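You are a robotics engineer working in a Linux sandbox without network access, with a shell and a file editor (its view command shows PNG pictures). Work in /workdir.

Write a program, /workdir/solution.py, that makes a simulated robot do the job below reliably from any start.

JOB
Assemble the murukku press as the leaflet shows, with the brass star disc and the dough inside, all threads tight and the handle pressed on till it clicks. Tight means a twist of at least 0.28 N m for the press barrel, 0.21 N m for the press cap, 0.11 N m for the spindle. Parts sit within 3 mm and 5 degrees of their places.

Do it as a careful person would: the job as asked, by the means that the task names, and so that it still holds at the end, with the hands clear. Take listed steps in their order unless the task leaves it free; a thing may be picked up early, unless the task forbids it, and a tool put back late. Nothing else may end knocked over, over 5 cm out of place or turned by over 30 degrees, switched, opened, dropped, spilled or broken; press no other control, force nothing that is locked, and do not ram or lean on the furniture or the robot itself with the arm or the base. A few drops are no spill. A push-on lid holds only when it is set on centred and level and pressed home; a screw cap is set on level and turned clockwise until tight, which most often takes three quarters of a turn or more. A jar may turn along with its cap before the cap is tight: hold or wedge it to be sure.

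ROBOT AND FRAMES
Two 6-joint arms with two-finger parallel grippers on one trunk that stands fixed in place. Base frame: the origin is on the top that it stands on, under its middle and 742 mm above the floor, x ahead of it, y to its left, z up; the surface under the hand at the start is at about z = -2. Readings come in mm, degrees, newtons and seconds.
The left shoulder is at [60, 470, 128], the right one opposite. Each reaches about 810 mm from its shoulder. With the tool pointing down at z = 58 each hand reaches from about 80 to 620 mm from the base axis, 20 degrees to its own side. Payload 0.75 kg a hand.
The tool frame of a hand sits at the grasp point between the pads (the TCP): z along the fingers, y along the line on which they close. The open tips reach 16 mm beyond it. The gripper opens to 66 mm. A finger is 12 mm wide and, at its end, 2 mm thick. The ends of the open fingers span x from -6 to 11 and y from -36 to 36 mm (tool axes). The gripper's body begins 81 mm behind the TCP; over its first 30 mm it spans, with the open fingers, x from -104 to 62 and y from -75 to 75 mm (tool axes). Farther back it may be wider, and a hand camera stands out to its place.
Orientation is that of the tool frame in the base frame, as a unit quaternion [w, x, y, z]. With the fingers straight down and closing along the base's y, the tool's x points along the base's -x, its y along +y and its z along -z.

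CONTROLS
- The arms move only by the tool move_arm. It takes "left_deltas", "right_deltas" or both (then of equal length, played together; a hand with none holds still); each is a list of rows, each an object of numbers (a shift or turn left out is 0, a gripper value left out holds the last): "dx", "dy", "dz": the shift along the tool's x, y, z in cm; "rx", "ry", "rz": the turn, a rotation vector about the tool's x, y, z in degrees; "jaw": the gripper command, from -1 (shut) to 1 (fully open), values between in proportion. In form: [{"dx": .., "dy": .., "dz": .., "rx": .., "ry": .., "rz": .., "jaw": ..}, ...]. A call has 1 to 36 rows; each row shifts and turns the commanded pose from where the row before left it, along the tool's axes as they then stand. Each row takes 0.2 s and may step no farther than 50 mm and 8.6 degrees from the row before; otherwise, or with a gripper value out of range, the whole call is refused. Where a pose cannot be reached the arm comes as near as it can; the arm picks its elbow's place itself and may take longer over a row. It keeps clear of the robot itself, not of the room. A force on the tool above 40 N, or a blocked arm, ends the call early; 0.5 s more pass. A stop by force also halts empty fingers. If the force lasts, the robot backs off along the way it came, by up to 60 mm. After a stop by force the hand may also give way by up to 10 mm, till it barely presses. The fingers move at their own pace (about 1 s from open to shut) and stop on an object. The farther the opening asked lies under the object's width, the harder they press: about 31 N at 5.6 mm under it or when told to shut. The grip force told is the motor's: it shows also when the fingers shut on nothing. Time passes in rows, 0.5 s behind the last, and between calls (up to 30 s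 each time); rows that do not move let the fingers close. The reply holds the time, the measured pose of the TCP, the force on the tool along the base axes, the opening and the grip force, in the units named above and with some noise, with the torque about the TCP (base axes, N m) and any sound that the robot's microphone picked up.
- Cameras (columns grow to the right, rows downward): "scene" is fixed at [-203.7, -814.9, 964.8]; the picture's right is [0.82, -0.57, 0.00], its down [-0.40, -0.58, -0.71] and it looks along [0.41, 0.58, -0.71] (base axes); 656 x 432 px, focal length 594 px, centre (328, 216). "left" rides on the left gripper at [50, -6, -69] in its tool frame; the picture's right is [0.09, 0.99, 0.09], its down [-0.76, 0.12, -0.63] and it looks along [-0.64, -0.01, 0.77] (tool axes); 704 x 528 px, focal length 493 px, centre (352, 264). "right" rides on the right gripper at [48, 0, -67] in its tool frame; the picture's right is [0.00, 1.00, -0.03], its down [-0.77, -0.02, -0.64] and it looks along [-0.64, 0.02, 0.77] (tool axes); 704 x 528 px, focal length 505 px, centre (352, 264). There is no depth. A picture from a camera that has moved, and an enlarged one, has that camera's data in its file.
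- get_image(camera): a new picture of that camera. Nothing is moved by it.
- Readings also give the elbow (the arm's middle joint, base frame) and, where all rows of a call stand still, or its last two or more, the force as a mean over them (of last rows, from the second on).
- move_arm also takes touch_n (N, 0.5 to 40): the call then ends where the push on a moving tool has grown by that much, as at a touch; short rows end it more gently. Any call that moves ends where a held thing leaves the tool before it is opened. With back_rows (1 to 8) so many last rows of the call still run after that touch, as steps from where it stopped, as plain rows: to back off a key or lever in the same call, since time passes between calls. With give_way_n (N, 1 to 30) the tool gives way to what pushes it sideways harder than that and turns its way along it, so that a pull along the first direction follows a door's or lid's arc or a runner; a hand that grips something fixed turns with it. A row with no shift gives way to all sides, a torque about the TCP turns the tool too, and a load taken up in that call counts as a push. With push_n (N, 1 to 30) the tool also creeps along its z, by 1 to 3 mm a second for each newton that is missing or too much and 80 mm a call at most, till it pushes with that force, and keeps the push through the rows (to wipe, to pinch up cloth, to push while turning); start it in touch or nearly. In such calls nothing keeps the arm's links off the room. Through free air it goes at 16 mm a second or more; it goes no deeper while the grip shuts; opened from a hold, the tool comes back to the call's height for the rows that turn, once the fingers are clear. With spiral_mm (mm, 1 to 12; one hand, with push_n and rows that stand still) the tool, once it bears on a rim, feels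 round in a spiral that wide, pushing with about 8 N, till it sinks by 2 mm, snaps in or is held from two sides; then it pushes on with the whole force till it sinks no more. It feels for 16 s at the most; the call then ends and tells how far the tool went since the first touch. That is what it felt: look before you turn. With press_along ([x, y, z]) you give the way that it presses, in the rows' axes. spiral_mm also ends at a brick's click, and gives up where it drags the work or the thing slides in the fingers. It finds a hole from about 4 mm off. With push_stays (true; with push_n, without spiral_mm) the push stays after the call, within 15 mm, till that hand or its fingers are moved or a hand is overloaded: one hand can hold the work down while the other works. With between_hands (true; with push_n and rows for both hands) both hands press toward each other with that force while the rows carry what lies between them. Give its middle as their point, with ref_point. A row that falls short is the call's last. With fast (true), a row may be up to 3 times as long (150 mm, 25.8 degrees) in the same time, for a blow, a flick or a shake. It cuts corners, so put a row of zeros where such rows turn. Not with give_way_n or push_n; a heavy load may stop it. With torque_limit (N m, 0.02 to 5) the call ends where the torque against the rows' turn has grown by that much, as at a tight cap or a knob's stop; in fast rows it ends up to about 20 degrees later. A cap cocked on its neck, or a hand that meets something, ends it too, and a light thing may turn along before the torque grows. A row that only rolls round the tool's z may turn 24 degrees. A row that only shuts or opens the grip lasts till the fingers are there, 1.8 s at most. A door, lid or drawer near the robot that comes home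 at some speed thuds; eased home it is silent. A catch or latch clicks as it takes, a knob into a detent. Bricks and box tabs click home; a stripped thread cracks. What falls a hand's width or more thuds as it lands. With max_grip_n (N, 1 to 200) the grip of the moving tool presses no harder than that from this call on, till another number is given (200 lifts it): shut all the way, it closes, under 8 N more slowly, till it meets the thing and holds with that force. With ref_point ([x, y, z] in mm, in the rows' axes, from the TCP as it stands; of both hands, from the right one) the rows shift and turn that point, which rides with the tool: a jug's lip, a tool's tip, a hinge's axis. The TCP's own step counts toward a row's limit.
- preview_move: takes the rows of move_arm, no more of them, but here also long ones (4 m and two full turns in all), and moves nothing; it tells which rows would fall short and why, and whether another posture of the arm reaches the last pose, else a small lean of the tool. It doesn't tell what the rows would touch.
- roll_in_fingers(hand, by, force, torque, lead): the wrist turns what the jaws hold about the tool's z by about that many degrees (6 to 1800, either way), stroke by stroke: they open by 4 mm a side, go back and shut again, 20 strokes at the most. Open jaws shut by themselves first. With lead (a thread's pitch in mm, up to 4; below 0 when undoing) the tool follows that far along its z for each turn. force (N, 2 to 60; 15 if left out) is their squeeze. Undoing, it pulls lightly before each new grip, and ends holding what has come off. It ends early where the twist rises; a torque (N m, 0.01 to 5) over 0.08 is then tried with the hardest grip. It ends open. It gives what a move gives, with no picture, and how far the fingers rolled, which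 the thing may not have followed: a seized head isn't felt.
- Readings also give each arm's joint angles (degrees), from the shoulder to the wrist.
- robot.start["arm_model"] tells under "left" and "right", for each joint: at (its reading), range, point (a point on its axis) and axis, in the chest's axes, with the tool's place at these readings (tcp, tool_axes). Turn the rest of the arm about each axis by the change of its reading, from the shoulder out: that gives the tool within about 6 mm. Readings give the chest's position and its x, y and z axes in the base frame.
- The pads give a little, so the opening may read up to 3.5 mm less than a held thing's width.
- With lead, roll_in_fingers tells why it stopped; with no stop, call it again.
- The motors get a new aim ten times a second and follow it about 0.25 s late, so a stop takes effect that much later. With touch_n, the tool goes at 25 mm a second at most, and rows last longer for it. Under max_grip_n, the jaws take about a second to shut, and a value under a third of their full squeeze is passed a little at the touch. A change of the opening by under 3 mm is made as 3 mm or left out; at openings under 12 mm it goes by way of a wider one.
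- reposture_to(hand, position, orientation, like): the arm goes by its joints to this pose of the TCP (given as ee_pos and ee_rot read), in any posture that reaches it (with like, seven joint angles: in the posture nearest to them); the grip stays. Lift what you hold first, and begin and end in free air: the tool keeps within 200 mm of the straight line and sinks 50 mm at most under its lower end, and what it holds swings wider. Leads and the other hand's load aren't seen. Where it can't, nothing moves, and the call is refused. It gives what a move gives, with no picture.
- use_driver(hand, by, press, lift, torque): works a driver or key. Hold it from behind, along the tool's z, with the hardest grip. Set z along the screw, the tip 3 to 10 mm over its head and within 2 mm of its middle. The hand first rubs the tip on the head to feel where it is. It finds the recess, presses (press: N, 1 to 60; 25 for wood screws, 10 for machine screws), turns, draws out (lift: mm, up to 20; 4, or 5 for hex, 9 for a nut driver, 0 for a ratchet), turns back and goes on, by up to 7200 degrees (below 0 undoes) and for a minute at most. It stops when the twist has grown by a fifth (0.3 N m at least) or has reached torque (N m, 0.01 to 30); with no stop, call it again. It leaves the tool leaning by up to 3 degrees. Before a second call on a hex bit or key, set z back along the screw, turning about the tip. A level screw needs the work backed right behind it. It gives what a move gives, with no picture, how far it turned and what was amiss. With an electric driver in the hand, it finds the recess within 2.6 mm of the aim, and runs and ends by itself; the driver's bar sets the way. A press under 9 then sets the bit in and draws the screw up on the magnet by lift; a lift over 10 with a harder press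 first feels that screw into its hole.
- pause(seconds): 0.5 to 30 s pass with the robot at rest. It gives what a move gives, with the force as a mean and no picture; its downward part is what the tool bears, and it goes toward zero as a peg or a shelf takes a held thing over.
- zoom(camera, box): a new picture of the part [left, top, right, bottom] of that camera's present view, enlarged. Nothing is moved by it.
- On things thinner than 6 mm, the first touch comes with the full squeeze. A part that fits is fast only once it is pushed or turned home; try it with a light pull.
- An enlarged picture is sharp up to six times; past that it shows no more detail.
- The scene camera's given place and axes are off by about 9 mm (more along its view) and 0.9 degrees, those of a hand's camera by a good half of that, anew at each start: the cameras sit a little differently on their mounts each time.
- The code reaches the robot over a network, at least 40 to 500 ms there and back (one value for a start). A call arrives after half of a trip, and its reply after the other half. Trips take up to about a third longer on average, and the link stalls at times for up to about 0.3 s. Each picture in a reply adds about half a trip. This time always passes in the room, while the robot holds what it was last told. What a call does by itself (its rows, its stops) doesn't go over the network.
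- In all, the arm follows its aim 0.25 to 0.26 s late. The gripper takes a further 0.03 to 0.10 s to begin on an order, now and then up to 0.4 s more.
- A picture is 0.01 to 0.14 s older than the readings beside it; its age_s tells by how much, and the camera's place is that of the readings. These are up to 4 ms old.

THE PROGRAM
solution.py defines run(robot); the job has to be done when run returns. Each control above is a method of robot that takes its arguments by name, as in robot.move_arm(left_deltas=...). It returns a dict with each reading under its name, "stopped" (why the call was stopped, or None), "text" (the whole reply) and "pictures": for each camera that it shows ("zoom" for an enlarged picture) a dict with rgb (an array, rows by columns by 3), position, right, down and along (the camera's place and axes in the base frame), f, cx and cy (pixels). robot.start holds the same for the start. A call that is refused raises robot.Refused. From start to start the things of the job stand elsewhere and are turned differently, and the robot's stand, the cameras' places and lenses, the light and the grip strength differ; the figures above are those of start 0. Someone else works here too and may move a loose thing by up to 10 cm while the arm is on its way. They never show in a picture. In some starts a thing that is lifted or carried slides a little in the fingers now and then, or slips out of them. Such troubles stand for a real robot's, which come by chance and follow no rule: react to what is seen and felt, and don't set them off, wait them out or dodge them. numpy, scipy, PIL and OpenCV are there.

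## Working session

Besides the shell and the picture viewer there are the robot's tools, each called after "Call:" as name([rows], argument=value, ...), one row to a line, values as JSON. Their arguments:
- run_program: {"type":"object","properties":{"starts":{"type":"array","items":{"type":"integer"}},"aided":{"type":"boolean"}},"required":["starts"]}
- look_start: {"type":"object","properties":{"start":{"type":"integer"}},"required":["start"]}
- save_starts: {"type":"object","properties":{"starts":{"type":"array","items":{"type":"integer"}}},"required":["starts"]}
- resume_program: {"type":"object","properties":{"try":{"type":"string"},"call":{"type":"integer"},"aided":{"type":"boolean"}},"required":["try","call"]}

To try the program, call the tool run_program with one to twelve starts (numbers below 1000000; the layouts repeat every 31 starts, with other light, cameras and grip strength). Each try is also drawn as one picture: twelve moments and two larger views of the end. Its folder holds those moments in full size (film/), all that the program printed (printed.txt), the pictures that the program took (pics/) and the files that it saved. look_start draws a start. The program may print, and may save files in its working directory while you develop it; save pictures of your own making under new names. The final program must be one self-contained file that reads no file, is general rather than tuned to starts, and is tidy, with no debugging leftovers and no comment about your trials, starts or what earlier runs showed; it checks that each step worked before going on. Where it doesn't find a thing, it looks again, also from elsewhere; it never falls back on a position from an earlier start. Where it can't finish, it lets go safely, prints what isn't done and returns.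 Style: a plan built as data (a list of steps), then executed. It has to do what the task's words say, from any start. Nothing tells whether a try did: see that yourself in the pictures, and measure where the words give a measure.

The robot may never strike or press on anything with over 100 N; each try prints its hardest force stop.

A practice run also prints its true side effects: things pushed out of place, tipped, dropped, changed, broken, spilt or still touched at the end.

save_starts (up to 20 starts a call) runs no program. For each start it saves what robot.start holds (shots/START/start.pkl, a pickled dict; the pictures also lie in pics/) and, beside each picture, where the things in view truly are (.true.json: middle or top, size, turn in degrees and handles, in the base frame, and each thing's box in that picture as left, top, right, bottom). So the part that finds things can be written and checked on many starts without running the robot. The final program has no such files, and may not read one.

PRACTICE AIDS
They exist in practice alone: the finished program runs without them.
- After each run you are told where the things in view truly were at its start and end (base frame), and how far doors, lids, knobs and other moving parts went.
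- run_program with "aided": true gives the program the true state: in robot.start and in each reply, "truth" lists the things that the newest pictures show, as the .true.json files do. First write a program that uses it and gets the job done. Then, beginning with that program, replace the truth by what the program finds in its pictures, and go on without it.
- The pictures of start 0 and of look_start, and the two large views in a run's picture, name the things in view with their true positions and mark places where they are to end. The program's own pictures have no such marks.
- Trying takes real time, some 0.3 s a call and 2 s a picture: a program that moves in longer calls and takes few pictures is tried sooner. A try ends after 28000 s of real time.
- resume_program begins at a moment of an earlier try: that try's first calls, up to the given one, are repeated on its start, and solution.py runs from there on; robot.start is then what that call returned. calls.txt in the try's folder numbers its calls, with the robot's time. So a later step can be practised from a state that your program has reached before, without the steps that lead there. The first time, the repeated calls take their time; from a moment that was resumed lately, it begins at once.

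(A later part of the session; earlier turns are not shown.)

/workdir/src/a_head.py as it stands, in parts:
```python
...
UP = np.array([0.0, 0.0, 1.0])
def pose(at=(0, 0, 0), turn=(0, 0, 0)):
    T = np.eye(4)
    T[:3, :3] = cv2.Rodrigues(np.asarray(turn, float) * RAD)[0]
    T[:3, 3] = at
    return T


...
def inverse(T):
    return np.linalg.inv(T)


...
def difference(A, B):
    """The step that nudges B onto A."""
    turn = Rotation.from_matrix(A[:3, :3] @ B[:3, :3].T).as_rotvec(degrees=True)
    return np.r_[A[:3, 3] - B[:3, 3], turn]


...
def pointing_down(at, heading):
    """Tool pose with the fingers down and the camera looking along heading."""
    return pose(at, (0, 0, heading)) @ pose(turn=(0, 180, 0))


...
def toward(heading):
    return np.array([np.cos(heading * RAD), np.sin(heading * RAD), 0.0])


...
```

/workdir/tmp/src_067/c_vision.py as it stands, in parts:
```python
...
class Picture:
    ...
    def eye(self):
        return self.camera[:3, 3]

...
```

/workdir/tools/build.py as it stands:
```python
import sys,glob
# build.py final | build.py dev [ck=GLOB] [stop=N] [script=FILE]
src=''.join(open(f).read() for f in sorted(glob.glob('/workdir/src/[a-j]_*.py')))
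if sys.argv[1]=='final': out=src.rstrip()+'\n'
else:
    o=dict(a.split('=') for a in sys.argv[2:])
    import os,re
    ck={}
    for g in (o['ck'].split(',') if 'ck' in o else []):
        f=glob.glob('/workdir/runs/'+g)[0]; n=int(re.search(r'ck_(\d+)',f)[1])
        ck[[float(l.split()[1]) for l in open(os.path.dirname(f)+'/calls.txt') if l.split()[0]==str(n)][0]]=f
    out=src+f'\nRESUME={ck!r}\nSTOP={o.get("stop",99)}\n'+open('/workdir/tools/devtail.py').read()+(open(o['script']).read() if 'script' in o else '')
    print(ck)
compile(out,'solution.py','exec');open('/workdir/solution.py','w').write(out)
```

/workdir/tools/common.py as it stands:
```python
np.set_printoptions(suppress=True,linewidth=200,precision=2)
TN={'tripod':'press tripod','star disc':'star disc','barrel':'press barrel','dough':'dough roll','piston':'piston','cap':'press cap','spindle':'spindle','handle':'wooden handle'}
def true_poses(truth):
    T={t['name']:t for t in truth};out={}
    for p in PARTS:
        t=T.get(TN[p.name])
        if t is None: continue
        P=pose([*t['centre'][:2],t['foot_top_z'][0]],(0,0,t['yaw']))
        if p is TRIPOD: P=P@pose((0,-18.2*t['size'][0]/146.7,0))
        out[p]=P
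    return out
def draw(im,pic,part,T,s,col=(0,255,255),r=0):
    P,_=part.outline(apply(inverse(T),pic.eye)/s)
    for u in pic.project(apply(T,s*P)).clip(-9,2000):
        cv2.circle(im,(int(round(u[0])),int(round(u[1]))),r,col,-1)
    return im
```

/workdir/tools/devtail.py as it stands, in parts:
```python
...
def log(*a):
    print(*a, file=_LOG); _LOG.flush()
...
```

```bash
cd /workdir && grep -v "^   #\|settled\|seen\|LOAD\|BETWEEN" runs/070_start117/log.txt | cut -c1-190 | head -50; python tools/build.py final; awk 'length>120' solution.py; wc -l solution.py; rm -rf runs/051_* runs/055_* runs/069_*; df -h /workdir | tail -1
```

```text
  INSPECT barrel proud -6.47 tilt 0.2 [161.62 -75.18  60.28] moved [ 2.9  -1.17] vs truth (array([ 5.52, -3.24,  0.28]), 0) tripod yaw 151.0
  STROKE 0 -159..148 [161.09 -75.55 138.31] [ 0.58 -1.1  -2.87] 55.9 m.09 m.07 m.02 m.08 .17 .17 .08 .22 .15 .14 .07 .17 .17 .11 .07
  STROKE 0 -151..128 [161.95 -75.82 140.31] [-0.8  -0.9  -5.04] 56.2 .17 .21 .18 .20 .18 .13 .21 .16 .15 .17
  STROKE 0 -157..157 [160.4  -76.87 138.98] [-0.4   0.02 -2.07] 55.1 .25 .15 .20 .17 .28 .23 .18 .24 .19 .16 .17 .15
  INSPECT barrel proud 0.95 tilt 0.3 [160.52 -76.5   60.46] moved [ 0.54 -0.02] vs truth (array([ 5.34, -2.57,  0.46]), 0) tripod yaw 150.0
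!! screw the barrel tight: the barrel has missed its thread
  INSPECT barrel proud -6.21 tilt 0.1 [160.35 -76.7   60.5 ] moved [ 0.37 -0.22] vs truth (array([ 5.26, -2.73,  0.5 ]), 0) tripod yaw 150.0
  MOVED press tripod [147.0, -88.0, 29.0] [144.0, -95.0, 29.0] 0
  MOVED star disc [155.0, -74.0, 59.0] [153.0, -78.0, 59.0] 0
  DRIFT [0. 0.] [0] offset [0.54 0.79 7.48]
  DIP 9.5 [-0.3  -3.03 -8.45]
  DRIFT [0. 0.] [0] offset [ 0.6  -0.54 -0.97]
  INSPECT barrel proud 0.10 tilt 0.3 [159.13 -83.21  66.79] moved [ 0.7  -1.05] vs truth (array([ 5.07, -3.98, -0.21]), 0) tripod yaw 149.0
  MOVED press tripod [146.0, -97.0, 30.0] [143.0, -97.0, 30.0] 0
  STROKE 0 -156..152 [158.8  -83.82 144.78] [ 0.28 -1.82 -1.54] 56.2 m.04 m.05 m.04 m.04 .15 .06 .04 .07 .12 .05 .11 .08 .06 .10 .07
  STROKE 0 -163..144 [158.66 -85.71 142.91] [ 0.6  -0.49 -2.76] 56.2 .13 .10 .07 .09 .08 .10 .13 .08 .06 .05 .11
  STROKE 0 -156..123 [158.15 -87.21 142.95] [ 2.29 -2.69 -2.15] 55.1 .09 .09 .07 .11 .06 .07 .13 .15 .08 .12
  STROKE 0 -162..145 [158.76 -89.68 140.96] [ 1.9  -1.37 -2.2 ] 56.2 .11 .04 .10 .10 .10 .04 .07 .08 .02 .11 .23
  MOVED press tripod [144.0, -101.0, 29.0] [140.0, -98.0, 29.0] 0
  STROKE 2 -155..-130 [160.19 -90.45 138.3 ] [-0.9  -0.13 -0.43] 55.4 .85
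  INSPECT barrel proud 0.93 tilt 0.1 [159.7  -90.88  60.37] moved [-0.04 -0.37] vs truth (array([ 4.64, -2.88,  0.37]), 0) tripod yaw 124.0
!! True
2127 solution.py
/dev/vda        252G  6.9G   75G   9% /
```

Call:
run_program(starts=[118,119,120,121,122,123,124,125,126,127,128,129])

```text
start 118: the program ran to its end; ended at 1013 s after 602 calls; force stops 0; side effects: none; picture: runs/071_start118/film.png
truly, at the start (base frame, mm): press tripod middle [327.0, -80.0, 31.0], turned -118.0 degrees; star disc middle [196.0, 195.0, 7.0], turned -119.0 degrees; dough roll middle [298.0, 304.0, 25.0], turned -24.0 degrees; piston middle [230.0, -290.0, 8.0], turned 143.0 degrees; press barrel middle [333.0, 202.0, 39.0], turned -7.0 degrees; press cap middle [376.0, -298.0, 10.0], turned -157.0 degrees; spindle middle [365.0, -402.0, 45.0], turned -21.0 degrees; wooden handle middle [240.0, -387.0, 5.0], turned 178.0 degrees; murukku press leaflet middle [558.0, 3.0, 125.0], turned -85.0 degrees; disc tray middle [260.0, 245.0, -1.0], turned -83.0 degrees; spindle tray middle [303.0, -326.0, 9.0], turned -94.0 degrees; noodle disc middle [187.0, 284.0, 7.0], turned -83.0 degrees
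truly, at the end (base frame, mm): press tripod middle [182.0, -101.0, 31.0], turned -123.0 degrees; dough roll middle [167.0, -92.0, 88.0], turned -65.0 degrees; press barrel middle [167.0, -92.0, 102.0], turned 11.0 degrees; press cap middle [167.0, -92.0, 151.0], turned -14.0 degrees; spindle middle [167.0, -92.0, 187.0], turned -127.0 degrees; wooden handle middle [167.0, -92.0, 232.0], turned -105.0 degrees; spindle tray middle [303.0, -326.0, 9.0], turned -94.0 degrees; noodle disc middle [187.0, 284.0, 7.0], turned -83.0 degrees; disc tray middle [260.0, 245.0, -1.0], turned -83.0 degrees; napkin middle [312.0, -590.0, 16.0], its own corners [[311.0, -571.0, -7.0], [309.0, -691.0, 1.0], [347.0, -704.0, -7.0], [379.0, -468.0, -7.0]], 30% lying open; murukku press leaflet middle [558.0, 3.0, 125.0], turned -85.0 degrees
set the handle on the spindle: stopped in row 6 (right hand): the held thing left the tool; the commanded pose is now the measured one
The press is assembled.

start 119: the program ran to its end; ended at 1053 s after 634 calls; force stops 0; side effects: none; picture: runs/071_start119/film.png
truly, at the start (base frame, mm): press tripod middle [281.0, -96.0, 33.0], turned 74.0 degrees; star disc middle [235.0, 158.0, 11.0], turned -66.0 degrees; dough roll middle [313.0, 301.0, 28.0], turned -179.0 degrees; piston middle [288.0, -303.0, 12.0], turned -118.0 degrees; press barrel middle [333.0, 226.0, 41.0], turned 61.0 degrees; press cap middle [394.0, -353.0, 14.0], turned -121.0 degrees; spindle middle [412.0, -410.0, 47.0], turned 20.0 degrees; wooden handle middle [317.0, -407.0, 10.0], turned 135.0 degrees; disc tray middle [274.0, 232.0, 4.0], turned -62.0 degrees; noodle disc middle [189.0, 243.0, 11.0], turned -62.0 degrees; murukku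 press leaflet middle [575.0, -32.0, 130.0], turned -82.0 degrees; spindle tray middle [348.0, -379.0, 13.0], turned -93.0 degrees
truly, at the end (base frame, mm): press tripod middle [160.0, -89.0, 33.0], turned 123.0 degrees; dough roll middle [175.0, -80.0, 87.0], turned 130.0 degrees; piston middle [175.0, -79.0, 123.0], turned -78.0 degrees; press barrel middle [174.0, -80.0, 101.0], turned 180.0 degrees; press cap middle [174.0, -80.0, 146.0], turned -135.0 degrees; spindle middle [174.0, -80.0, 180.0], turned 140.0 degrees; wooden handle middle [174.0, -80.0, 222.0], turned -105.0 degrees; spindle tray middle [348.0, -379.0, 13.0], turned -93.0 degrees; disc tray middle [275.0, 235.0, 4.0], turned -62.0 degrees; noodle disc middle [190.0, 247.0, 11.0], turned -62.0 degrees; napkin middle [360.0, -625.0, 20.0], its own corners [[358.0, -607.0, -2.0], [362.0, -726.0, 6.0], [401.0, -737.0, -2.0], [420.0, -500.0, -2.0]], 30% lying open; murukku press leaflet middle [575.0, -32.0, 130.0], turned -82.0 degrees
The press is assembled.

start 120: the program ran to its end; ended at 1046 s after 581 calls; force stops 0; side effects: none; picture: runs/071_start120/film.png
truly, at the start (base frame, mm): press tripod middle [355.0, -61.0, 36.0], turned 1.0 degrees; star disc middle [184.0, 109.0, 10.0], turned 122.0 degrees; dough roll middle [246.0, 257.0, 31.0], turned 106.0 degrees; piston middle [263.0, -279.0, 13.0], turned -135.0 degrees; press barrel middle [286.0, 152.0, 45.0], turned 159.0 degrees; press cap middle [397.0, -267.0, 14.0], turned 32.0 degrees; spindle middle [422.0, -370.0, 52.0], turned -17.0 degrees; wooden handle middle [315.0, -358.0, 10.0], turned -91.0 degrees; murukku press leaflet middle [548.0, -16.0, 129.0], turned -78.0 degrees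; disc tray middle [225.0, 179.0, 2.0], turned -66.0 degrees; noodle disc middle [143.0, 200.0, 10.0], turned -66.0 degrees; spindle tray middle [338.0, -320.0, 14.0], turned -85.0 degrees
truly, at the end (base frame, mm): press tripod middle [154.0, -67.0, 36.0], turned 11.0 degrees; dough roll middle [157.0, -85.0, 97.0], turned 122.0 degrees; piston middle [158.0, -85.0, 139.0], turned -103.0 degrees; press barrel middle [157.0, -86.0, 113.0], turned -95.0 degrees; press cap middle [157.0, -86.0, 164.0], turned -107.0 degrees; spindle middle [157.0, -86.0, 203.0], turned 86.0 degrees; wooden handle middle [157.0, -86.0, 251.0], turned -105.0 degrees; spindle tray middle [338.0, -320.0, 14.0], turned -85.0 degrees; disc tray middle [225.0, 179.0, 2.0], turned -66.0 degrees; noodle disc middle [143.0, 200.0, 10.0], turned -66.0 degrees; napkin middle [375.0, -634.0, 19.0], its own corners [[372.0, -615.0, -3.0], [384.0, -734.0, 4.0], [423.0, -743.0, -3.0], [427.0, -505.0, -3.0]], 30% lying open; murukku press leaflet middle [548.0, -16.0, 129.0], turned -78.0 degrees
The press is assembled.

start 121: the program ran to its end; ended at 1161 s after 668 calls; force stops 0; side effects: none; picture: runs/071_start121/film.png
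truly, at the start (base frame, mm): press tripod middle [352.0, -25.0, 40.0], turned -10.0 degrees; star disc middle [254.0, 177.0, 12.0], turned 95.0 degrees; dough roll middle [373.0, 271.0, 34.0], turned -42.0 degrees; piston middle [210.0, -236.0, 16.0], turned 107.0 degrees; press barrel middle [402.0, 165.0, 48.0], turned 23.0 degrees; press cap middle [365.0, -276.0, 18.0], turned -6.0 degrees; spindle middle [378.0, -369.0, 56.0], turned 134.0 degrees; wooden handle middle [266.0, -345.0, 13.0], turned -15.0 degrees; disc tray middle [325.0, 223.0, 5.0], turned -91.0 degrees; spindle tray middle [303.0, -304.0, 17.0], turned -95.0 degrees; noodle disc middle [256.0, 275.0, 12.0], turned -91.0 degrees; murukku press leaflet middle [583.0, -61.0, 131.0], turned -88.0 degrees
truly, at the end (base frame, mm): press tripod middle [140.0, -70.0, 40.0], turned 17.0 degrees; star disc middle [147.0, -90.0, 71.0], turned 67.0 degrees; dough roll middle [146.0, -89.0, 104.0], turned -91.0 degrees; piston middle [146.0, -89.0, 147.0], turned 125.0 degrees; press barrel middle [146.0, -89.0, 118.0], turned 118.0 degrees; press cap middle [146.0, -89.0, 171.0], turned 175.0 degrees; spindle middle [146.0, -89.0, 213.0], turned -19.0 degrees; wooden handle middle [146.0, -89.0, 262.0], turned 77.0 degrees; noodle disc middle [256.0, 275.0, 12.0], turned -91.0 degrees; spindle tray middle [303.0, -304.0, 17.0], turned -95.0 degrees; disc tray middle [325.0, 223.0, 5.0], turned -91.0 degrees; napkin middle [304.0, -599.0, 22.0], its own corners [[305.0, -580.0, -1.0], [295.0, -699.0, 7.0], [332.0, -715.0, -1.0], [379.0, -482.0, -1.0]], 30% lying open; murukku press leaflet middle [583.0, -61.0, 131.0], turned -88.0 degrees
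set the cap on the barrel: stopped in row 5 (right hand): the held thing left the tool; the commanded pose is now the measured one
The press is assembled.

start 122: the program ran to its end; ended at 1126 s after 594 calls; force stops 0; side effects: none; picture: runs/071_start122/film.png
truly, at the start (base frame, mm): press tripod middle [309.0, -99.0, 38.0], turned 154.0 degrees; star disc middle [299.0, 147.0, 9.0], turned 55.0 degrees; dough roll middle [432.0, 253.0, 31.0], turned 145.0 degrees; piston middle [213.0, -340.0, 14.0], turned -101.0 degrees; press barrel middle [434.0, 123.0, 46.0], turned 147.0 degrees; press cap middle [370.0, -290.0, 15.0], turned -39.0 degrees; spindle middle [432.0, -384.0, 53.0], turned 113.0 degrees; wooden handle middle [296.0, -410.0, 10.0], turned -170.0 degrees; disc tray middle [365.0, 196.0, 2.0], turned -94.0 degrees; noodle disc middle [303.0, 250.0, 9.0], turned -94.0 degrees; murukku press leaflet middle [616.0, -141.0, 129.0], turned -89.0 degrees; spindle tray middle [323.0, -362.0, 15.0], turned -76.0 degrees
truly, at the end (base frame, mm): press tripod middle [136.0, -104.0, 38.0], turned 143.0 degrees; dough roll middle [148.0, -89.0, 99.0], turned 92.0 degrees; press barrel middle [148.0, -89.0, 115.0], turned -177.0 degrees; press cap middle [148.0, -89.0, 167.0], turned 18.0 degrees; spindle middle [148.0, -89.0, 207.0], turned -20.0 degrees; wooden handle middle [148.0, -89.0, 256.0], turned -103.0 degrees; spindle tray middle [323.0, -362.0, 15.0], turned -76.0 degrees; noodle disc middle [303.0, 250.0, 9.0], turned -94.0 degrees; disc tray middle [365.0, 196.0, 2.0], turned -94.0 degrees; napkin middle [313.0, -673.0, 19.0], its own corners [[314.0, -654.0, -3.0], [299.0, -773.0, 5.0], [335.0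, -790.0, -3.0], [392.0, -559.0, -3.0]], 30% lying open; murukku press leaflet middle [616.0, -141.0, 129.0], turned -89.0 degrees
set the cap on the barrel: the cap has been moved
The press is assembled.

start 123: the program ran to its end; ended at 1140 s after 597 calls; force stops 0; side effects: none; picture: runs/071_start123/film.png
truly, at the start (base frame, mm): press tripod middle [305.0, -48.0, 40.0], turned 28.0 degrees; star disc middle [172.0, 153.0, 13.0], turned 104.0 degrees; dough roll middle [313.0, 256.0, 34.0], turned 109.0 degrees; piston middle [207.0, -270.0, 16.0], turned 137.0 degrees; press barrel middle [324.0, 155.0, 48.0], turned 176.0 degrees; press cap middle [365.0, -251.0, 18.0], turned -164.0 degrees; spindle middle [403.0, -367.0, 55.0], turned -121.0 degrees; wooden handle middle [263.0, -390.0, 13.0], turned 155.0 degrees; spindle tray middle [316.0, -320.0, 17.0], turned -82.0 degrees; disc tray middle [233.0, 211.0, 5.0], turned -81.0 degrees; murukku press leaflet middle [552.0, -13.0, 132.0], turned -80.0 degrees; noodle disc middle [153.0, 248.0, 13.0], turned -81.0 degrees
truly, at the end (base frame, mm): press tripod middle [147.0, -70.0, 40.0], turned -10.0 degrees; dough roll middle [144.0, -90.0, 103.0], turned 61.0 degrees; press barrel middle [144.0, -89.0, 117.0], turned -17.0 degrees; press cap middle [144.0, -89.0, 169.0], turned 20.0 degrees; spindle middle [144.0, -89.0, 210.0], turned 45.0 degrees; wooden handle middle [144.0, -89.0, 259.0], turned -103.0 degrees; spindle tray middle [316.0, -320.0, 17.0], turned -82.0 degrees; disc tray middle [233.0, 211.0, 5.0], turned -81.0 degrees; noodle disc middle [153.0, 248.0, 13.0], turned -81.0 degrees; napkin middle [353.0, -624.0, 22.0], its own corners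 [[351.0, -605.0, 0.0], [358.0, -724.0, 7.0], [397.0, -734.0, 0.0], [410.0, -497.0, 0.0]], 30% lying open; murukku press leaflet middle [552.0, -13.0, 132.0], turned -80.0 degrees
The press is assembled.

start 124: the program ran to its end; ended at 1235 s after 571 calls; force stops 0; side effects: none; picture: runs/071_start124/film.png
truly, at the start (base frame, mm): press tripod middle [327.0, -34.0, 33.0], turned -82.0 degrees; star disc middle [309.0, 179.0, 12.0], turned -117.0 degrees; dough roll middle [423.0, 260.0, 29.0], turned 95.0 degrees; piston middle [220.0, -301.0, 13.0], turned 76.0 degrees; press barrel middle [435.0, 182.0, 41.0], turned 63.0 degrees; press cap middle [393.0, -322.0, 14.0], turned 6.0 degrees; spindle middle [354.0, -408.0, 47.0], turned 29.0 degrees; wooden handle middle [257.0, -385.0, 10.0], turned 164.0 degrees; disc tray middle [380.0, 222.0, 4.0], turned -97.0 degrees; noodle disc middle [316.0, 280.0, 12.0], turned -97.0 degrees; spindle tray middle [303.0, -367.0, 13.0], turned -97.0 degrees; murukku press leaflet middle [626.0, -109.0, 130.0], turned -94.0 degrees
truly, at the end (base frame, mm): press tripod middle [184.0, -77.0, 33.0], turned -118.0 degrees; dough roll middle [170.0, -70.0, 87.0], turned 37.0 degrees; press barrel middle [170.0, -69.0, 101.0], turned -175.0 degrees; press cap middle [170.0, -69.0, 146.0], turned -70.0 degrees; spindle middle [170.0, -69.0, 181.0], turned 103.0 degrees; wooden handle middle [170.0, -69.0, 223.0], turned -105.0 degrees; noodle disc middle [318.0, 282.0, 12.0], turned -97.0 degrees; spindle tray middle [303.0, -367.0, 13.0], turned -97.0 degrees; disc tray middle [381.0, 223.0, 4.0], turned -97.0 degrees; napkin middle [293.0, -615.0, 21.0], its own corners [[296.0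, -596.0, -2.0], [274.0, -713.0, 6.0], [309.0, -733.0, -2.0], [380.0, -505.0, -2.0]], 30% lying open; murukku press leaflet middle [626.0, -109.0, 130.0], turned -94.0 degrees
set the spindle into the cap: stopped in row 5 (right hand): the held thing left the tool; the commanded pose is now the measured one
The press is assembled.

start 125: the program ran to its end; ended at 1131 s after 606 calls; force stops 0; side effects: none; picture: runs/071_start125/film.png
truly, at the start (base frame, mm): press tripod middle [355.0, -84.0, 38.0], turned -176.0 degrees; star disc middle [206.0, 141.0, 11.0], turned -94.0 degrees; dough roll middle [324.0, 274.0, 32.0], turned 118.0 degrees; piston middle [262.0, -307.0, 14.0], turned 114.0 degrees; press barrel middle [358.0, 149.0, 46.0], turned -129.0 degrees; press cap middle [396.0, -261.0, 15.0], turned -37.0 degrees; spindle middle [422.0, -353.0, 53.0], turned -115.0 degrees; wooden handle middle [325.0, -392.0, 10.0], turned -136.0 degrees; disc tray middle [262.0, 205.0, 3.0], turned -77.0 degrees; murukku press leaflet middle [573.0, -53.0, 129.0], turned -79.0 degrees; noodle disc middle [181.0, 241.0, 11.0], turned -77.0 degrees; spindle tray middle [332.0, -344.0, 15.0], turned -72.0 degrees
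truly, at the end (base frame, mm): press tripod middle [158.0, -100.0, 38.0], turned -120.0 degrees; dough roll middle [141.0, -91.0, 99.0], turned 65.0 degrees; press barrel middle [141.0, -90.0, 115.0], turned -115.0 degrees; press cap middle [141.0, -90.0, 168.0], turned 46.0 degrees; spindle middle [141.0, -90.0, 207.0], turned 15.0 degrees; wooden handle middle [141.0, -90.0, 256.0], turned -97.0 degrees; spindle tray middle [332.0, -344.0, 15.0], turned -72.0 degrees; noodle disc middle [181.0, 241.0, 11.0], turned -77.0 degrees; disc tray middle [262.0, 205.0, 3.0], turned -77.0 degrees; napkin middle [404.0, -633.0, 19.0], its own corners [[401.0, -614.0, -3.0], [415.0, -733.0, 5.0], [454.0, -741.0, -3.0], [454.0, -503.0, -3.0]], 30% lying open; murukku press leaflet middle [573.0, -53.0, 129.0], turned -79.0 degrees
The press is assembled.

start 126: the program ran to its end; ended at 1137 s after 618 calls; force stops 0; side effects: none; picture: runs/071_start126/film.png
truly, at the start (base frame, mm): press tripod middle [351.0, -43.0, 29.0], turned -161.0 degrees; star disc middle [242.0, 211.0, 5.0], turned 101.0 degrees; dough roll middle [367.0, 288.0, 24.0], turned 29.0 degrees; press barrel middle [366.0, 183.0, 37.0], turned -47.0 degrees; press cap middle [419.0, -227.0, 9.0], turned 124.0 degrees; spindle middle [458.0, -344.0, 44.0], turned -40.0 degrees; wooden handle middle [320.0, -383.0, 4.0], turned -164.0 degrees; spindle tray middle [373.0, -309.0, 8.0], turned -76.0 degrees; disc tray middle [315.0, 259.0, -2.0], turned -93.0 degrees; noodle disc middle [243.0, 313.0, 5.0], turned -93.0 degrees; murukku press leaflet middle [604.0, 23.0, 124.0], turned -84.0 degrees
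truly, at the end (base frame, mm): press tripod middle [176.0, -107.0, 29.0], turned -135.0 degrees; dough roll middle [163.0, -96.0, 88.0], turned -20.0 degrees; piston middle [163.0, -95.0, 128.0], turned 138.0 degrees; press barrel middle [164.0, -95.0, 101.0], turned -106.0 degrees; press cap middle [164.0, -95.0, 150.0], turned -177.0 degrees; wooden handle middle [164.0, -95.0, 233.0], turned -106.0 degrees; noodle disc middle [243.0, 313.0, 5.0], turned -93.0 degrees; disc tray middle [315.0, 259.0, -2.0], turned -93.0 degrees; spindle tray middle [373.0, -309.0, 8.0], turned -76.0 degrees; napkin middle [359.0, -570.0, 14.0], its own corners [[359.0, -552.0, -8.0], [357.0, -671.0, 0.0], [395.0, -684.0, -8.0], [426.0, -448.0, -8.0]], 30% lying open
lay the star disc into the ring: the press has been moved
The press is assembled.

start 127: the program ran to its end; ended at 1063 s after 609 calls; force stops 0; side effects: none; picture: runs/071_start127/film.png
truly, at the start (base frame, mm): press tripod middle [298.0, 23.0, 36.0], turned 18.0 degrees; star disc middle [253.0, 236.0, 12.0], turned 86.0 degrees; dough roll middle [394.0, 338.0, 31.0], turned -29.0 degrees; piston middle [261.0, -207.0, 14.0], turned 161.0 degrees; press barrel middle [388.0, 224.0, 44.0], turned -60.0 degrees; press cap middle [396.0, -216.0, 16.0], turned -165.0 degrees; spindle middle [375.0, -309.0, 50.0], turned -6.0 degrees; wooden handle middle [265.0, -310.0, 11.0], turned -174.0 degrees; disc tray middle [323.0, 282.0, 5.0], turned -98.0 degrees; noodle disc middle [264.0, 344.0, 12.0], turned -98.0 degrees; spindle tray middle [337.0, -253.0, 15.0], turned -94.0 degrees; murukku press leaflet middle [627.0, 47.0, 132.0], turned -87.0 degrees
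truly, at the end (base frame, mm): press tripod middle [158.0, -69.0, 36.0], turned 31.0 degrees; dough roll middle [167.0, -85.0, 91.0], turned -96.0 degrees; piston middle [167.0, -83.0, 129.0], turned 179.0 degrees; press barrel middle [167.0, -84.0, 106.0], turned 102.0 degrees; press cap middle [167.0, -84.0, 153.0], turned 96.0 degrees; spindle middle [167.0, -84.0, 187.0], turned 139.0 degrees; wooden handle middle [167.0, -84.0, 231.0], turned -101.0 degrees; noodle disc middle [264.0, 344.0, 12.0], turned -98.0 degrees; disc tray middle [323.0, 282.0, 5.0], turned -98.0 degrees; spindle tray middle [337.0, -252.0, 15.0], turned -94.0 degrees; napkin middle [355.0, -536.0, 22.0], its own corners [[356.0, -517.0, -1.0], [348.0, -636.0, 7.0], [386.0, -651.0, -1.0], [428.0, -416.0, -1.0]], 30% lying open
set the barrel into the ring: stopped in row 10 (left hand): the held thing left the tool; the commanded pose is now the measured one
The press is assembled.

start 128: the program ran to its end; ended at 440 s after 183 calls; force stops 0; side effects: none; picture: runs/071_start128/film.png
truly, at the start (base frame, mm): press tripod middle [414.0, 16.0, 39.0], turned 159.0 degrees; star disc middle [295.0, 317.0, 10.0], turned -117.0 degrees; dough roll middle [438.0, 355.0, 32.0], turned -128.0 degrees; piston middle [220.0, -182.0, 15.0], turned -51.0 degrees; press barrel middle [425.0, 256.0, 47.0], turned -96.0 degrees; press cap middle [406.0, -185.0, 16.0], turned -42.0 degrees; spindle middle [368.0, -309.0, 54.0], turned -69.0 degrees; wooden handle middle [255.0, -295.0, 11.0], turned 153.0 degrees; disc tray middle [379.0, 348.0, 3.0], turned -107.0 degrees; spindle tray middle [321.0, -241.0, 16.0], turned -96.0 degrees; noodle disc middle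 [328.0, 418.0, 10.0], turned -107.0 degrees; murukku press leaflet middle [633.0, 139.0, 130.0], turned -94.0 degrees
truly, at the end (base frame, mm): press tripod middle [130.0, -102.0, 39.0], turned 166.0 degrees; star disc middle [134.0, -84.0, 70.0], turned -163.0 degrees; dough roll middle [438.0, 355.0, 32.0], turned -128.0 degrees; piston middle [220.0, -182.0, 15.0], turned -51.0 degrees; press barrel middle [58.0, 55.0, 27.0], turned 36.0 degrees; press cap middle [406.0, -185.0, 16.0], turned -42.0 degrees; spindle middle [368.0, -309.0, 54.0], turned -69.0 degrees; wooden handle middle [255.0, -295.0, 11.0], turned 153.0 degrees; noodle disc middle [328.0, 418.0, 10.0], turned -107.0 degrees; spindle tray middle [321.0, -241.0, 16.0], turned -96.0 degrees; disc tray middle [379.0, 349.0, 3.0], turned -108.0 degrees; napkin middle [294.0, -513.0, 20.0], its own corners [[296.0, -494.0, -2.0], [276.0, -612.0, 6.0], [311.0, -630.0, -2.0], [378.0, -402.0, -2.0]], 30% lying open; murukku press leaflet middle [633.0, 139.0, 130.0], turned -94.0 degrees
set the barrel into the ring: stopped in row 12 (left hand): the held thing left the tool; the commanded pose is now the measured one
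set the barrel into the ring: the left hand has fallen short
set the barrel into the ring: the left hand has fallen short
set the barrel into the ring: the left hand has fallen short
set the barrel into the ring: the left hand has fallen short
set the barrel into the ring: there is no room for the hand round the barrel
set the barrel into the ring: there is no room for the hand round the barrel
set the barrel into the ring: there is no room for the hand round the barrel
Not done: set the barrel into the ring; screw the barrel tight; put the dough into the barrel; lay the piston on the dough; set the cap on the barrel; screw the cap tight; set the spindle into the cap; screw the spindle tight; set the handle on the spindle; press the handle on till it clicks; take the hands clear

start 129: the program ran to its end; ended at 944 s after 550 calls; force stops 0; side effects: none; picture: runs/071_start129/film.png
truly, at the start (base frame, mm): press tripod middle [287.0, -35.0, 35.0], turned 105.0 degrees; star disc middle [210.0, 192.0, 9.0], turned 79.0 degrees; dough roll middle [310.0, 312.0, 29.0], turned -138.0 degrees; piston middle [228.0, -250.0, 11.0], turned -80.0 degrees; press barrel middle [341.0, 196.0, 43.0], turned -174.0 degrees; press cap middle [379.0, -209.0, 13.0], turned -63.0 degrees; spindle middle [386.0, -292.0, 50.0], turned 133.0 degrees; wooden handle middle [263.0, -344.0, 8.0], turned -149.0 degrees; disc tray middle [275.0, 244.0, 1.0], turned -88.0 degrees; noodle disc middle [205.0, 296.0, 9.0], turned -88.0 degrees; murukku press leaflet middle [552.0, 43.0, 127.0], turned -89.0 degrees; spindle tray middle [309.0, -276.0, 12.0], turned -76.0 degrees
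truly, at the end (base frame, mm): press tripod middle [133.0, -95.0, 35.0], turned 121.0 degrees; dough roll middle [149.0, -87.0, 96.0], turned 138.0 degrees; piston middle [149.0, -85.0, 137.0], turned -49.0 degrees; press barrel middle [150.0, -85.0, 111.0], turned -93.0 degrees; press cap middle [150.0, -85.0, 162.0], turned -2.0 degrees; spindle middle [150.0, -85.0, 201.0], turned -97.0 degrees; wooden handle middle [150.0, -85.0, 249.0], turned -104.0 degrees; noodle disc middle [205.0, 296.0, 9.0], turned -88.0 degrees; spindle tray middle [309.0, -276.0, 12.0], turned -76.0 degrees; disc tray middle [275.0, 244.0, 1.0], turned -88.0 degrees; napkin middle [304.0, -591.0, 18.0], its own corners [[304.0, -573.0, -5.0], [298.0, -692.0, 3.0], [335.0, -706.0, -5.0], [375.0, -472.0, -5.0]], 30% lying open; murukku press leaflet middle [552.0, 43.0, 127.0], turned -89.0 degrees
The press is assembled.
```

```bash
cd /workdir && cp solution.py tmp/final_071.py && rm -rf tmp/src_071 && cp -r src tmp/src_071 && sed -n 135,185p runs/071_start128/calls.txt | paste - - - && ls runs/071_start128/pics | grep png | tail -22 | paste - - - - - -
```

```text
135 309.1 s get_image	136 321.4 s move_arm	137 321.4 s get_image
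138 333.1 s move_arm	139 333.1 s get_image	140 343.8 s move_arm
141 343.9 s get_image	142 354.4 s move_arm	143 354.4 s get_image
144 367.5 s move_arm	145 367.6 s get_image	146 378.3 s move_arm
147 383.1 s move_arm	148 383.2 s get_image	149 386.6 s move_arm
150 387.5 s reposture_to	151 388.4 s move_arm	152 389.4 s move_arm
153 392.8 s move_arm	154 392.9 s get_image	155 396.0 s move_arm
156 396.8 s reposture_to	157 397.8 s move_arm	158 398.8 s move_arm
159 402.3 s move_arm	160 402.4 s get_image	161 405.8 s move_arm
162 406.6 s reposture_to	163 407.6 s move_arm	164 408.6 s move_arm
165 412.1 s move_arm	166 412.1 s get_image	167 415.6 s move_arm
168 416.4 s reposture_to	169 417.4 s move_arm	170 418.4 s move_arm
171 421.9 s move_arm	172 422.0 s get_image	173 423.8 s move_arm
174 424.8 s move_arm	175 426.9 s move_arm	176 427.0 s get_image
177 428.8 s move_arm	178 429.8 s move_arm	179 431.9 s move_arm
180 432.0 s get_image	181 433.8 s move_arm	182 434.8 s move_arm
183 440.4 s move_arm		
122_left.png	125_left.png	127_left.png	133_right.png	137_left.png	140_left.png
142_left.png	156_left.png	159_left.png	162_left.png	164_left.png	167_left.png
169_left.png	172_left.png	174_left.png	178_left.png	184_left.png	191_left.png
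197_left.png	204_left.png	208_left.png	212_left.png		
```

View /workdir/runs/071_start128/film.png

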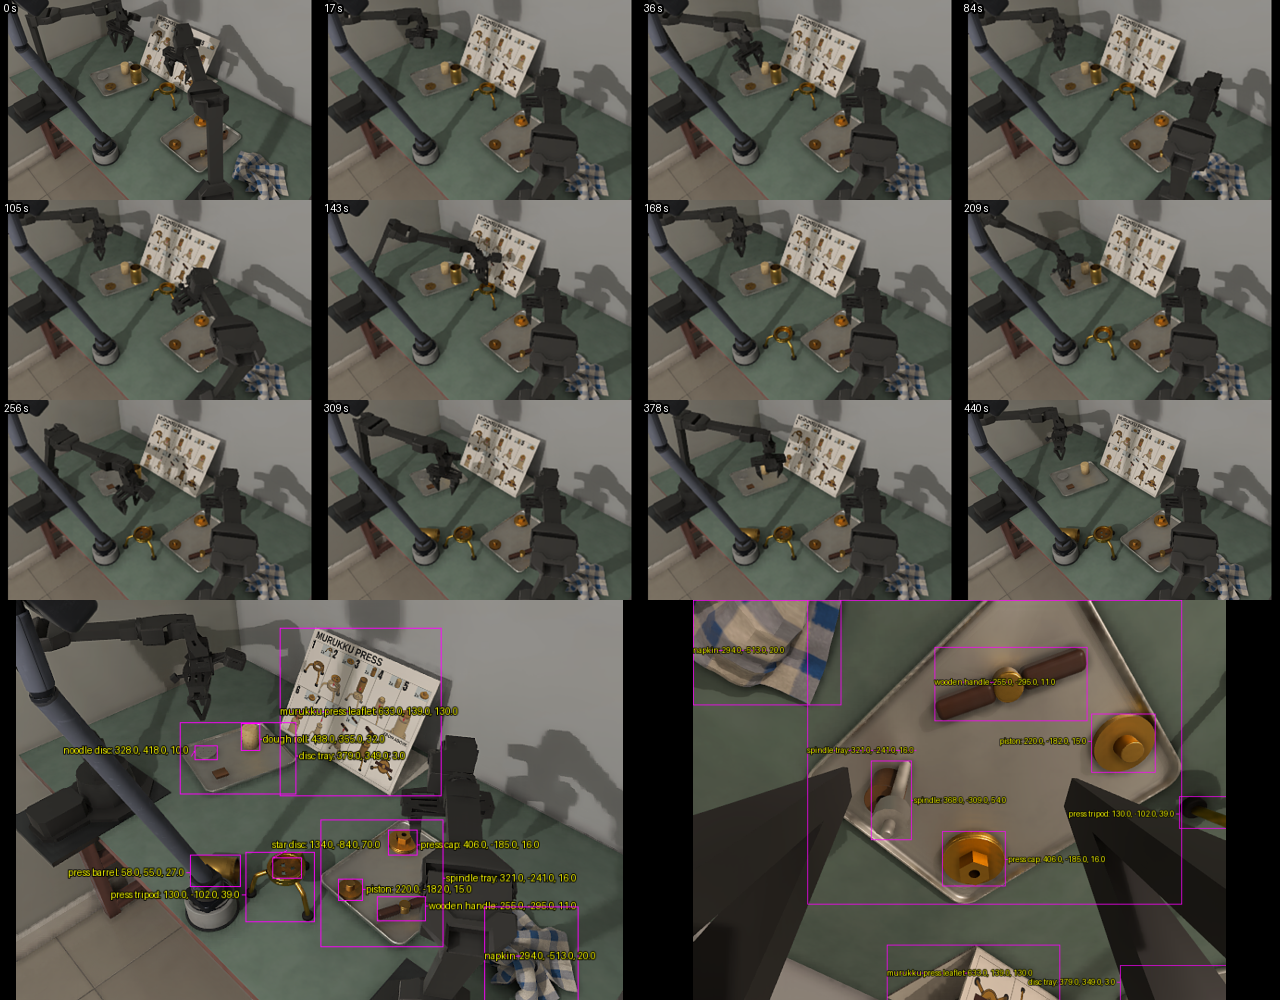

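```bash
cd /workdir && cat src/b_shapes.py | sed -n '95,260p'; grep -h "preview_move" runs/*/log.txt | head -3; ls dev
```

```text
        yield segment(self.a - side, self.b - side, 6)

    def hides(self, points, eye):
        ray = unit(eye - points)[:, None]
        centres = np.linspace(self.a, self.b, 10)[None] - points[:, None]
        ahead = (centres * ray).sum(2, keepdims=True).clip(0)
        return np.linalg.norm(centres - ahead * ray, axis=2).min(1) < self.radius - 0.2


class Block:
    """Box with rounded edges."""

    def __init__(self, centre, half, fillet):
        self.centre, self.half, self.fillet = np.array(centre, float), np.array(half, float), fillet
        self.normals = np.r_[np.eye(3), -np.eye(3)]
        self.levels = np.tile(self.half, 2) - 0.3 * fillet + self.normals @ self.centre

    def edges(self, eye):
        for axis, first, second in product(range(3), (1, -1), (1, -1)):
            along, one, other = np.roll(np.eye(3), -axis, 0) * [[1], [first], [second]]
            middle, reach = self.centre + (one + other) * self.half, along * (self.half - self.fillet)
            points, tangents = segment(middle - reach, middle + reach, int(reach.sum() / 2) + 2)
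            points, silhouette = rounded(points, one, other, self.fillet, eye)
            yield points[silhouette], tangents[silhouette]

    hides = Prism.hides


class Star:
    """Outline of a six-pointed opening."""

    def __init__(self, centre, outer, inner, point):
        self.corners = np.array([centre + (inner if k % 2 else outer) * toward(point + 30 * k)
                                 for k in range(12)])

    def edges(self, eye):
        following = np.roll(self.corners, 1, 0)
        yield (self.corners + following) / 2, unit(following - self.corners)

    def hides(self, points, eye):
        return np.zeros(len(points), bool)


@dataclass(eq=False)
class Part:
    """A thing at scale 1, with its origin under its middle."""
    name: str
    round_solids: list
    other_solids: list
    period: float       # it looks the same after this turn; 0 if it is round
    radius: float
    height: float
    rest: float         # height above the table at which it is laid out
    colour: str
    patch: tuple        # radius and height of a circle on it that has this colour
    lying: tuple = ()   # height of its origin and its tilt when it has toppled, if it is tall enough for that
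    faint: float = 0.0  # share of its edges that may show double, or fade into a steel tray
    warp: np.ndarray = field(default_factory=lambda: np.eye(3))

    @cached_property
    def cloud(self):
        """Points all round the part, about 8 mm apart."""
        points = np.concatenate([points for solid in self.round_solids + self.other_solids
                                 for a in range(20, 360, 90) for points, _ in solid.edges(500 * (toward(a) + UP))])
        points = np.r_[[[0, 0, 0], [0, 0, self.height]], points]
        return points[np.unique(np.round(points / (8, 8, 4)), axis=0, return_index=True)[1]]

    def outline(self, eye, only_round=False):
        eye = np.linalg.solve(self.warp, eye)
        solids = self.round_solids + ([] if only_round else self.other_solids)
        edges = [edge for solid in solids for edge in solid.edges(eye)]
        points, tangents = (np.concatenate(column) for column in zip(*edges))
        seen = ~self.hides(points, eye)
        seen &= abs((unit(eye - points) * tangents).sum(1)) < 0.985
        return points[seen] @ self.warp.T, tangents[seen] @ self.warp.T

    def hides(self, points, eye):
        return np.any([s.hides(points, eye) for s in self.round_solids + self.other_solids], axis=0)


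LEGS = (90, 210, 330)
FOOT_CIRCLE, FOOT_RADIUS = 72.1, 10.7

TRIPOD = Part(
    "tripod", [Tube(28.9, 36.0, 60.7, 76.5, "oOI"), Tube(20.95, 28.9, 60.7, 65.4, "iI")],
    [solid for leg in LEGS for solid in (
        Tube(0, FOOT_RADIUS, 0, 7.1, "O", 0.6, FOOT_CIRCLE * toward(leg)),
        Rod(39.7 * toward(leg) + 62.2 * UP, 54.8 * toward(leg) + 55.6 * UP, 4.75),
        Rod(60.3 * toward(leg) + 47 * UP, 70.9 * toward(leg) + 12 * UP, 4.75))],
    120, 36.0, 76.5, 0.0, "brass", (32.5, 76.5), faint=0.1)
DISC = Part(
    "star disc", [Tube(0, 27.5, 0, 2.8, "O")],
    [Star(11.5 * toward(a) + 2.8 * UP, 6.8, 3.25, 0) for a in (0, 120, 240)],
    120, 27.5, 2.8, 12.2, "brass", (23.0, 2.8))
BARREL = Part(
    "barrel", [Tube(24.8, 27.95, 0, 85.2, "oOIs")], [],
    0, 28.0, 85.2, 4.0, "brass", (26.3, 85.2), lying=(28.0, 90))
DOUGH = Part(
    "dough", [Tube(0, 21.5, 0, 55, "oOs", 4.8), Tube(0, 18.5, 55, 58.0, "O")], [],
    0, 21.5, 58.0, 4.0, "dough", (12.0, 57.5), lying=(21.5, 90), faint=0.06)
PISTON = Part(
    "piston", [Tube(0, 24.2, 0, 7.1, "oO"), Tube(0, 8.9, 7.1, 21.9, "oOs")], [],
    0, 24.2, 24.0, 4.0, "brass", (17.0, 7.1))
CAP = Part(
    "cap", [Tube(0, 31.7, 0, 11.5, "oO", 0.7), Tube(5.25, 13.0, 11.5, 27.1, "I")],
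    [Prism(6, 16.1, 11.5, 27.1, 30)],
    60, 32.0, 27.1, 4.0, "brass", (24.0, 11.5))
SPINDLE = Part(
    "spindle", [Tube(0, 4.85, 35, 69.2, "s"), Tube(0, 11.8, 69.2, 85.2, "oOs"),
                Tube(0, 3.45, 85.2, 95, "s")], [],
    0, 12.0, 98.0, 4.0, "steel", (8.0, 85.2), lying=(4.85, 84.3), faint=0.12)
HANDLE = Part(
    "handle", [Tube(0, 10.7, 0, 16.9, "O")],
    [Block((33.1 * end, 0, 8.65), (22.7, 7.7, 8.65), 4.3) for end in (1, -1)],
    180, 56.0, 18.0, 4.0, "brass", (6.0, 17.5))
PARTS = (TRIPOD, DISC, BARREL, DOUGH, PISTON, CAP, SPINDLE, HANDLE)
AS_HELD = {     # what shows of these parts from close by, in the fingers
    SPINDLE: replace(SPINDLE, round_solids=[Tube(0, 4.85, 0, 35, "os"), *SPINDLE.round_solids]),
    HANDLE: replace(HANDLE, round_solids=[Tube(0, 10.8, 0, 17.5, "O", 1.7)], period=0),
}

FINGERTIP = np.array([3.2, 0.0, 16.0])      # middle of the fingers' ends, tool frame
FULL_OPENING = 66.0


def finger_section(opening, side, back):
    """Corners of a finger's cross-section so far behind its end, in the tool frame."""
    far, near = -5.0 - 0.361 * back, 5.05 + 0.196 * back
    inner, outer = -0.09 + 0.101 * back, 1.51 + 0.453 * back
    return FINGERTIP + [[x, side * (opening / 2 + y), -back]
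                        for x, y in ((far, inner), (near, inner), (near, outer), (far, outer))]


def finger_outline(opening):
    edges = []
    for side in (1, -1):
        end, root = finger_section(opening, side, 0), finger_section(opening, side, 36)
        edges += [segment(end[0], end[1], 10), segment(end[1], end[2], 2),
                  segment(end[0], root[0], 14), segment(end[2], root[2], 14)]
    return tuple(np.concatenate(column) for column in zip(*edges))


def hand_cloud(opening):
    """Points on the underside of the fingers, the camera and the gripper's body, in the tool frame."""
    fingers = [finger_section(opening, side, back) for side in (1, -1) for back in range(0, 97, 12)]
    camera = product(np.linspace(25, 80, 4), np.linspace(-31, 31, 4), [-44])
    body = product(np.linspace(-104, 62, 9), np.linspace(-75, 75, 8), [-81])
    return np.concatenate([*fingers, list(camera), list(body)])


drop.py
drop2.py
glide.py
lib2.py
p1.py
s1.py
s10.py
s11.py
s12.py
s2.py
s3.py
s4.py
s5.py
s6.py
s7.py
s8.py
s9.py
short.py
sunk.py
t1.py
t2.py
tight.py
```

```bash
cd /workdir && cat > dev/mast.py <<'E'

def script(rig):
    arm = rig.left; out = []
    def prev(poses):
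        rows, cur = [], arm.commanded
        for T in poses:
            st = difference(inverse(cur) @ T, np.eye(4)); cur = T
            rows.append(dict(zip(("dx", "dy", "dz", "rx", "ry", "rz"), map(float, np.r_[st[:3] / 10, st[3:]]))))
        return arm.robot.r.preview_move(left_deltas=rows)
    for b in (45, 0):
      for z in (25, 150):
        for h, lean in ((-135, 0), (-135, 40), (-45, 0), (45, 0), (45, -40), (-135, 20)):
            ds = np.arange(200, 39, -10)
            poses = [pointing_down(d * toward(b) + z * UP, h + b - 45) @ pose(turn=(0, -lean, 0)) for d in ds]
            try: r = prev(poses)
            except Exception as e: log('ERR', e); continue
            log(b, z, h, lean, r['text'][:900].replace('\n', ' / '))
E
python tools/build.py dev script=dev/mast.py
```

```text
{}
```

Call:
run_program(starts=[128], aided=true)

```text
start 128: the program ran to its end; ended at 2 s after 24 calls; force stops 0; side effects: none; picture: runs/072_start128/film.png
truly, at the start (base frame, mm): press tripod middle [414.0, 16.0, 39.0], turned 159.0 degrees; star disc middle [295.0, 317.0, 10.0], turned -117.0 degrees; dough roll middle [438.0, 355.0, 32.0], turned -128.0 degrees; piston middle [220.0, -182.0, 15.0], turned -51.0 degrees; press barrel middle [425.0, 256.0, 47.0], turned -96.0 degrees; press cap middle [406.0, -185.0, 16.0], turned -42.0 degrees; spindle middle [368.0, -309.0, 54.0], turned -69.0 degrees; wooden handle middle [255.0, -295.0, 11.0], turned 153.0 degrees; disc tray middle [379.0, 348.0, 3.0], turned -107.0 degrees; spindle tray middle [321.0, -241.0, 16.0], turned -96.0 degrees; noodle disc middle [328.0, 418.0, 10.0], turned -107.0 degrees; murukku press leaflet middle [633.0, 139.0, 130.0], turned -94.0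 degrees
truly, at the end (base frame, mm): press tripod middle [414.0, 16.0, 39.0], turned 159.0 degrees; star disc middle [295.0, 317.0, 10.0], turned -117.0 degrees; dough roll middle [438.0, 355.0, 32.0], turned -128.0 degrees; piston middle [220.0, -182.0, 15.0], turned -51.0 degrees; press barrel middle [425.0, 256.0, 47.0], turned -96.0 degrees; press cap middle [406.0, -185.0, 16.0], turned -42.0 degrees; spindle middle [368.0, -309.0, 54.0], turned -69.0 degrees; wooden handle middle [255.0, -295.0, 11.0], turned 153.0 degrees; disc tray middle [379.0, 348.0, 3.0], turned -107.0 degrees; spindle tray middle [321.0, -241.0, 16.0], turned -96.0 degrees; noodle disc middle [328.0, 418.0, 10.0], turned -107.0 degrees; murukku press leaflet middle [633.0, 139.0, 130.0], turned -94.0 degrees
```

```bash
cd /workdir && head -3 runs/072_start128/log.txt; cut -c1-260 runs/072_start128/log.txt | tail -21
```

```text
45 25 -135 0 left hand would fall short: row 10, 11, 12, 13, 14, 15, 16, 17 (row 10: the arm would meet the robot's body; short by 12.0 mm and 0.0 degrees; no clear posture reaches the last pose from here)
45 25 -135 40 left hand would fall short: row 16, 17 (row 16: the arm would meet the robot's body; short by 4.0 mm and 0.0 degrees; no clear posture reaches the last pose from here)
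45 25 -45 0 left hand would fall short: row 12, 13, 14, 15, 16, 17 (row 12: the arm would meet the robot's body; short by 13.0 mm and 0.0 degrees; no clear posture reaches the last pose from here)
45 25 45 0 left hand would fall short: row 13, 14, 15, 16, 17 (row 13: the arm would meet the robot's body; short by 5.0 mm and 0.0 degrees; no clear posture reaches the last pose from here)
45 25 45 -40 left hand would fall short: row 16, 17 (row 16: the arm would meet the robot's body; short by 9.0 mm and 0.0 degrees; no clear posture reaches the last pose from here)
45 25 -135 20 left hand would fall short: row 15, 16, 17 (row 15: the arm would meet the robot's body; short by 11.0 mm and 0.0 degrees; no clear posture reaches the last pose from here)
45 150 -135 0 left hand would fall short: row 14, 15, 16, 17 (row 14: the arm would meet the robot's body; short by 9.0 mm and 0.0 degrees; no clear posture reaches the last pose from here; it does with the tool turned by [11.0, 11.0, 0.0] degrees about the ba
45 150 -135 40 every row is in reach
45 150 -45 0 left hand would fall short: row 16, 17 (row 16: the arm would meet the robot's body; short by 7.0 mm and 0.0 degrees; no clear posture reaches the last pose from here)
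45 150 45 0 every row is in reach
45 150 45 -40 every row is in reach
45 150 -135 20 every row is in reach
0 25 -135 0 left hand would fall short: row 10, 11, 12, 13, 14, 15, 16, 17 (row 10: the arm would meet the robot's body; short by 7.0 mm and 0.0 degrees; no clear posture reaches the last pose from here)
0 25 -135 40 left hand would fall short: row 1, 2, 3, 4, 5, 6, 7, 8, 9, 10, 11, 12, 13, 14, 15, 16, 17 (row 1: joint 6 at its end (1 is at the shoulder); short by 122.0 mm and 60.0 degrees; no clear posture reaches the last pose from here)
0 25 -45 0 left hand would fall short: row 12, 13, 14, 15, 16, 17 (row 12: the arm would meet the robot's body; short by 10.0 mm and 0.0 degrees; no clear posture reaches the last pose from here)
0 25 45 0 left hand would fall short: row 14, 15, 16, 17 (row 14: the arm would meet the robot's body; short by 6.0 mm and 0.0 degrees; no clear posture reaches the last pose from here)
0 25 45 -40 left hand would fall short: row 16, 17 (row 16: the arm would meet the robot's body; short by 6.0 mm and 0.0 degrees; no clear posture reaches the last pose from here)
0 25 -135 20 left hand would fall short: row 1, 2, 3, 4, 5, 6, 7, 8, 9, 10, 11, 12, 13, 14, 15, 16, 17 (row 1: joint 6 at its end (1 is at the shoulder); short by 127.0 mm and 63.0 degrees; no clear posture reaches the last pose from here)
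0 150 -135 0 left hand would fall short: row 14, 15, 16, 17 (row 14: the arm would meet the robot's body; short by 8.0 mm and 0.0 degrees; no clear posture reaches the last pose from here; it does with the tool turned by [0.0, 15.0, 0.0] degrees about the base
0 150 -135 40 left hand would fall short: row 1, 2, 3, 4, 5, 6, 7, 8, 9, 10, 11, 12, 13, 14, 15, 16, 17 (row 1: joint 5, 6 at its end (1 is at the shoulder); short by 108.0 mm and 64.0 degrees; another posture of the arm reaches the last pose)
0 150 -45 0 left hand would fall short: row 17 (row 17: the arm would meet the robot's body; short by 10.0 mm and 0.0 degrees; no clear posture reaches the last pose from here; it does with the tool turned by [0.0, 30.0, 0.0] degrees about the base axes)
0 150 45 0 every row is in reach
0 150 45 -40 every row is in reach
0 150 -135 20 left hand would fall short: row 1, 2, 3, 4, 5, 6, 7, 8, 9, 10, 11, 12, 13, 14, 15, 16, 17 (row 1: joint 6 at its end (1 is at the shoulder); short by 109.0 mm and 65.0 degrees; another posture of the arm reaches the last pose)
```

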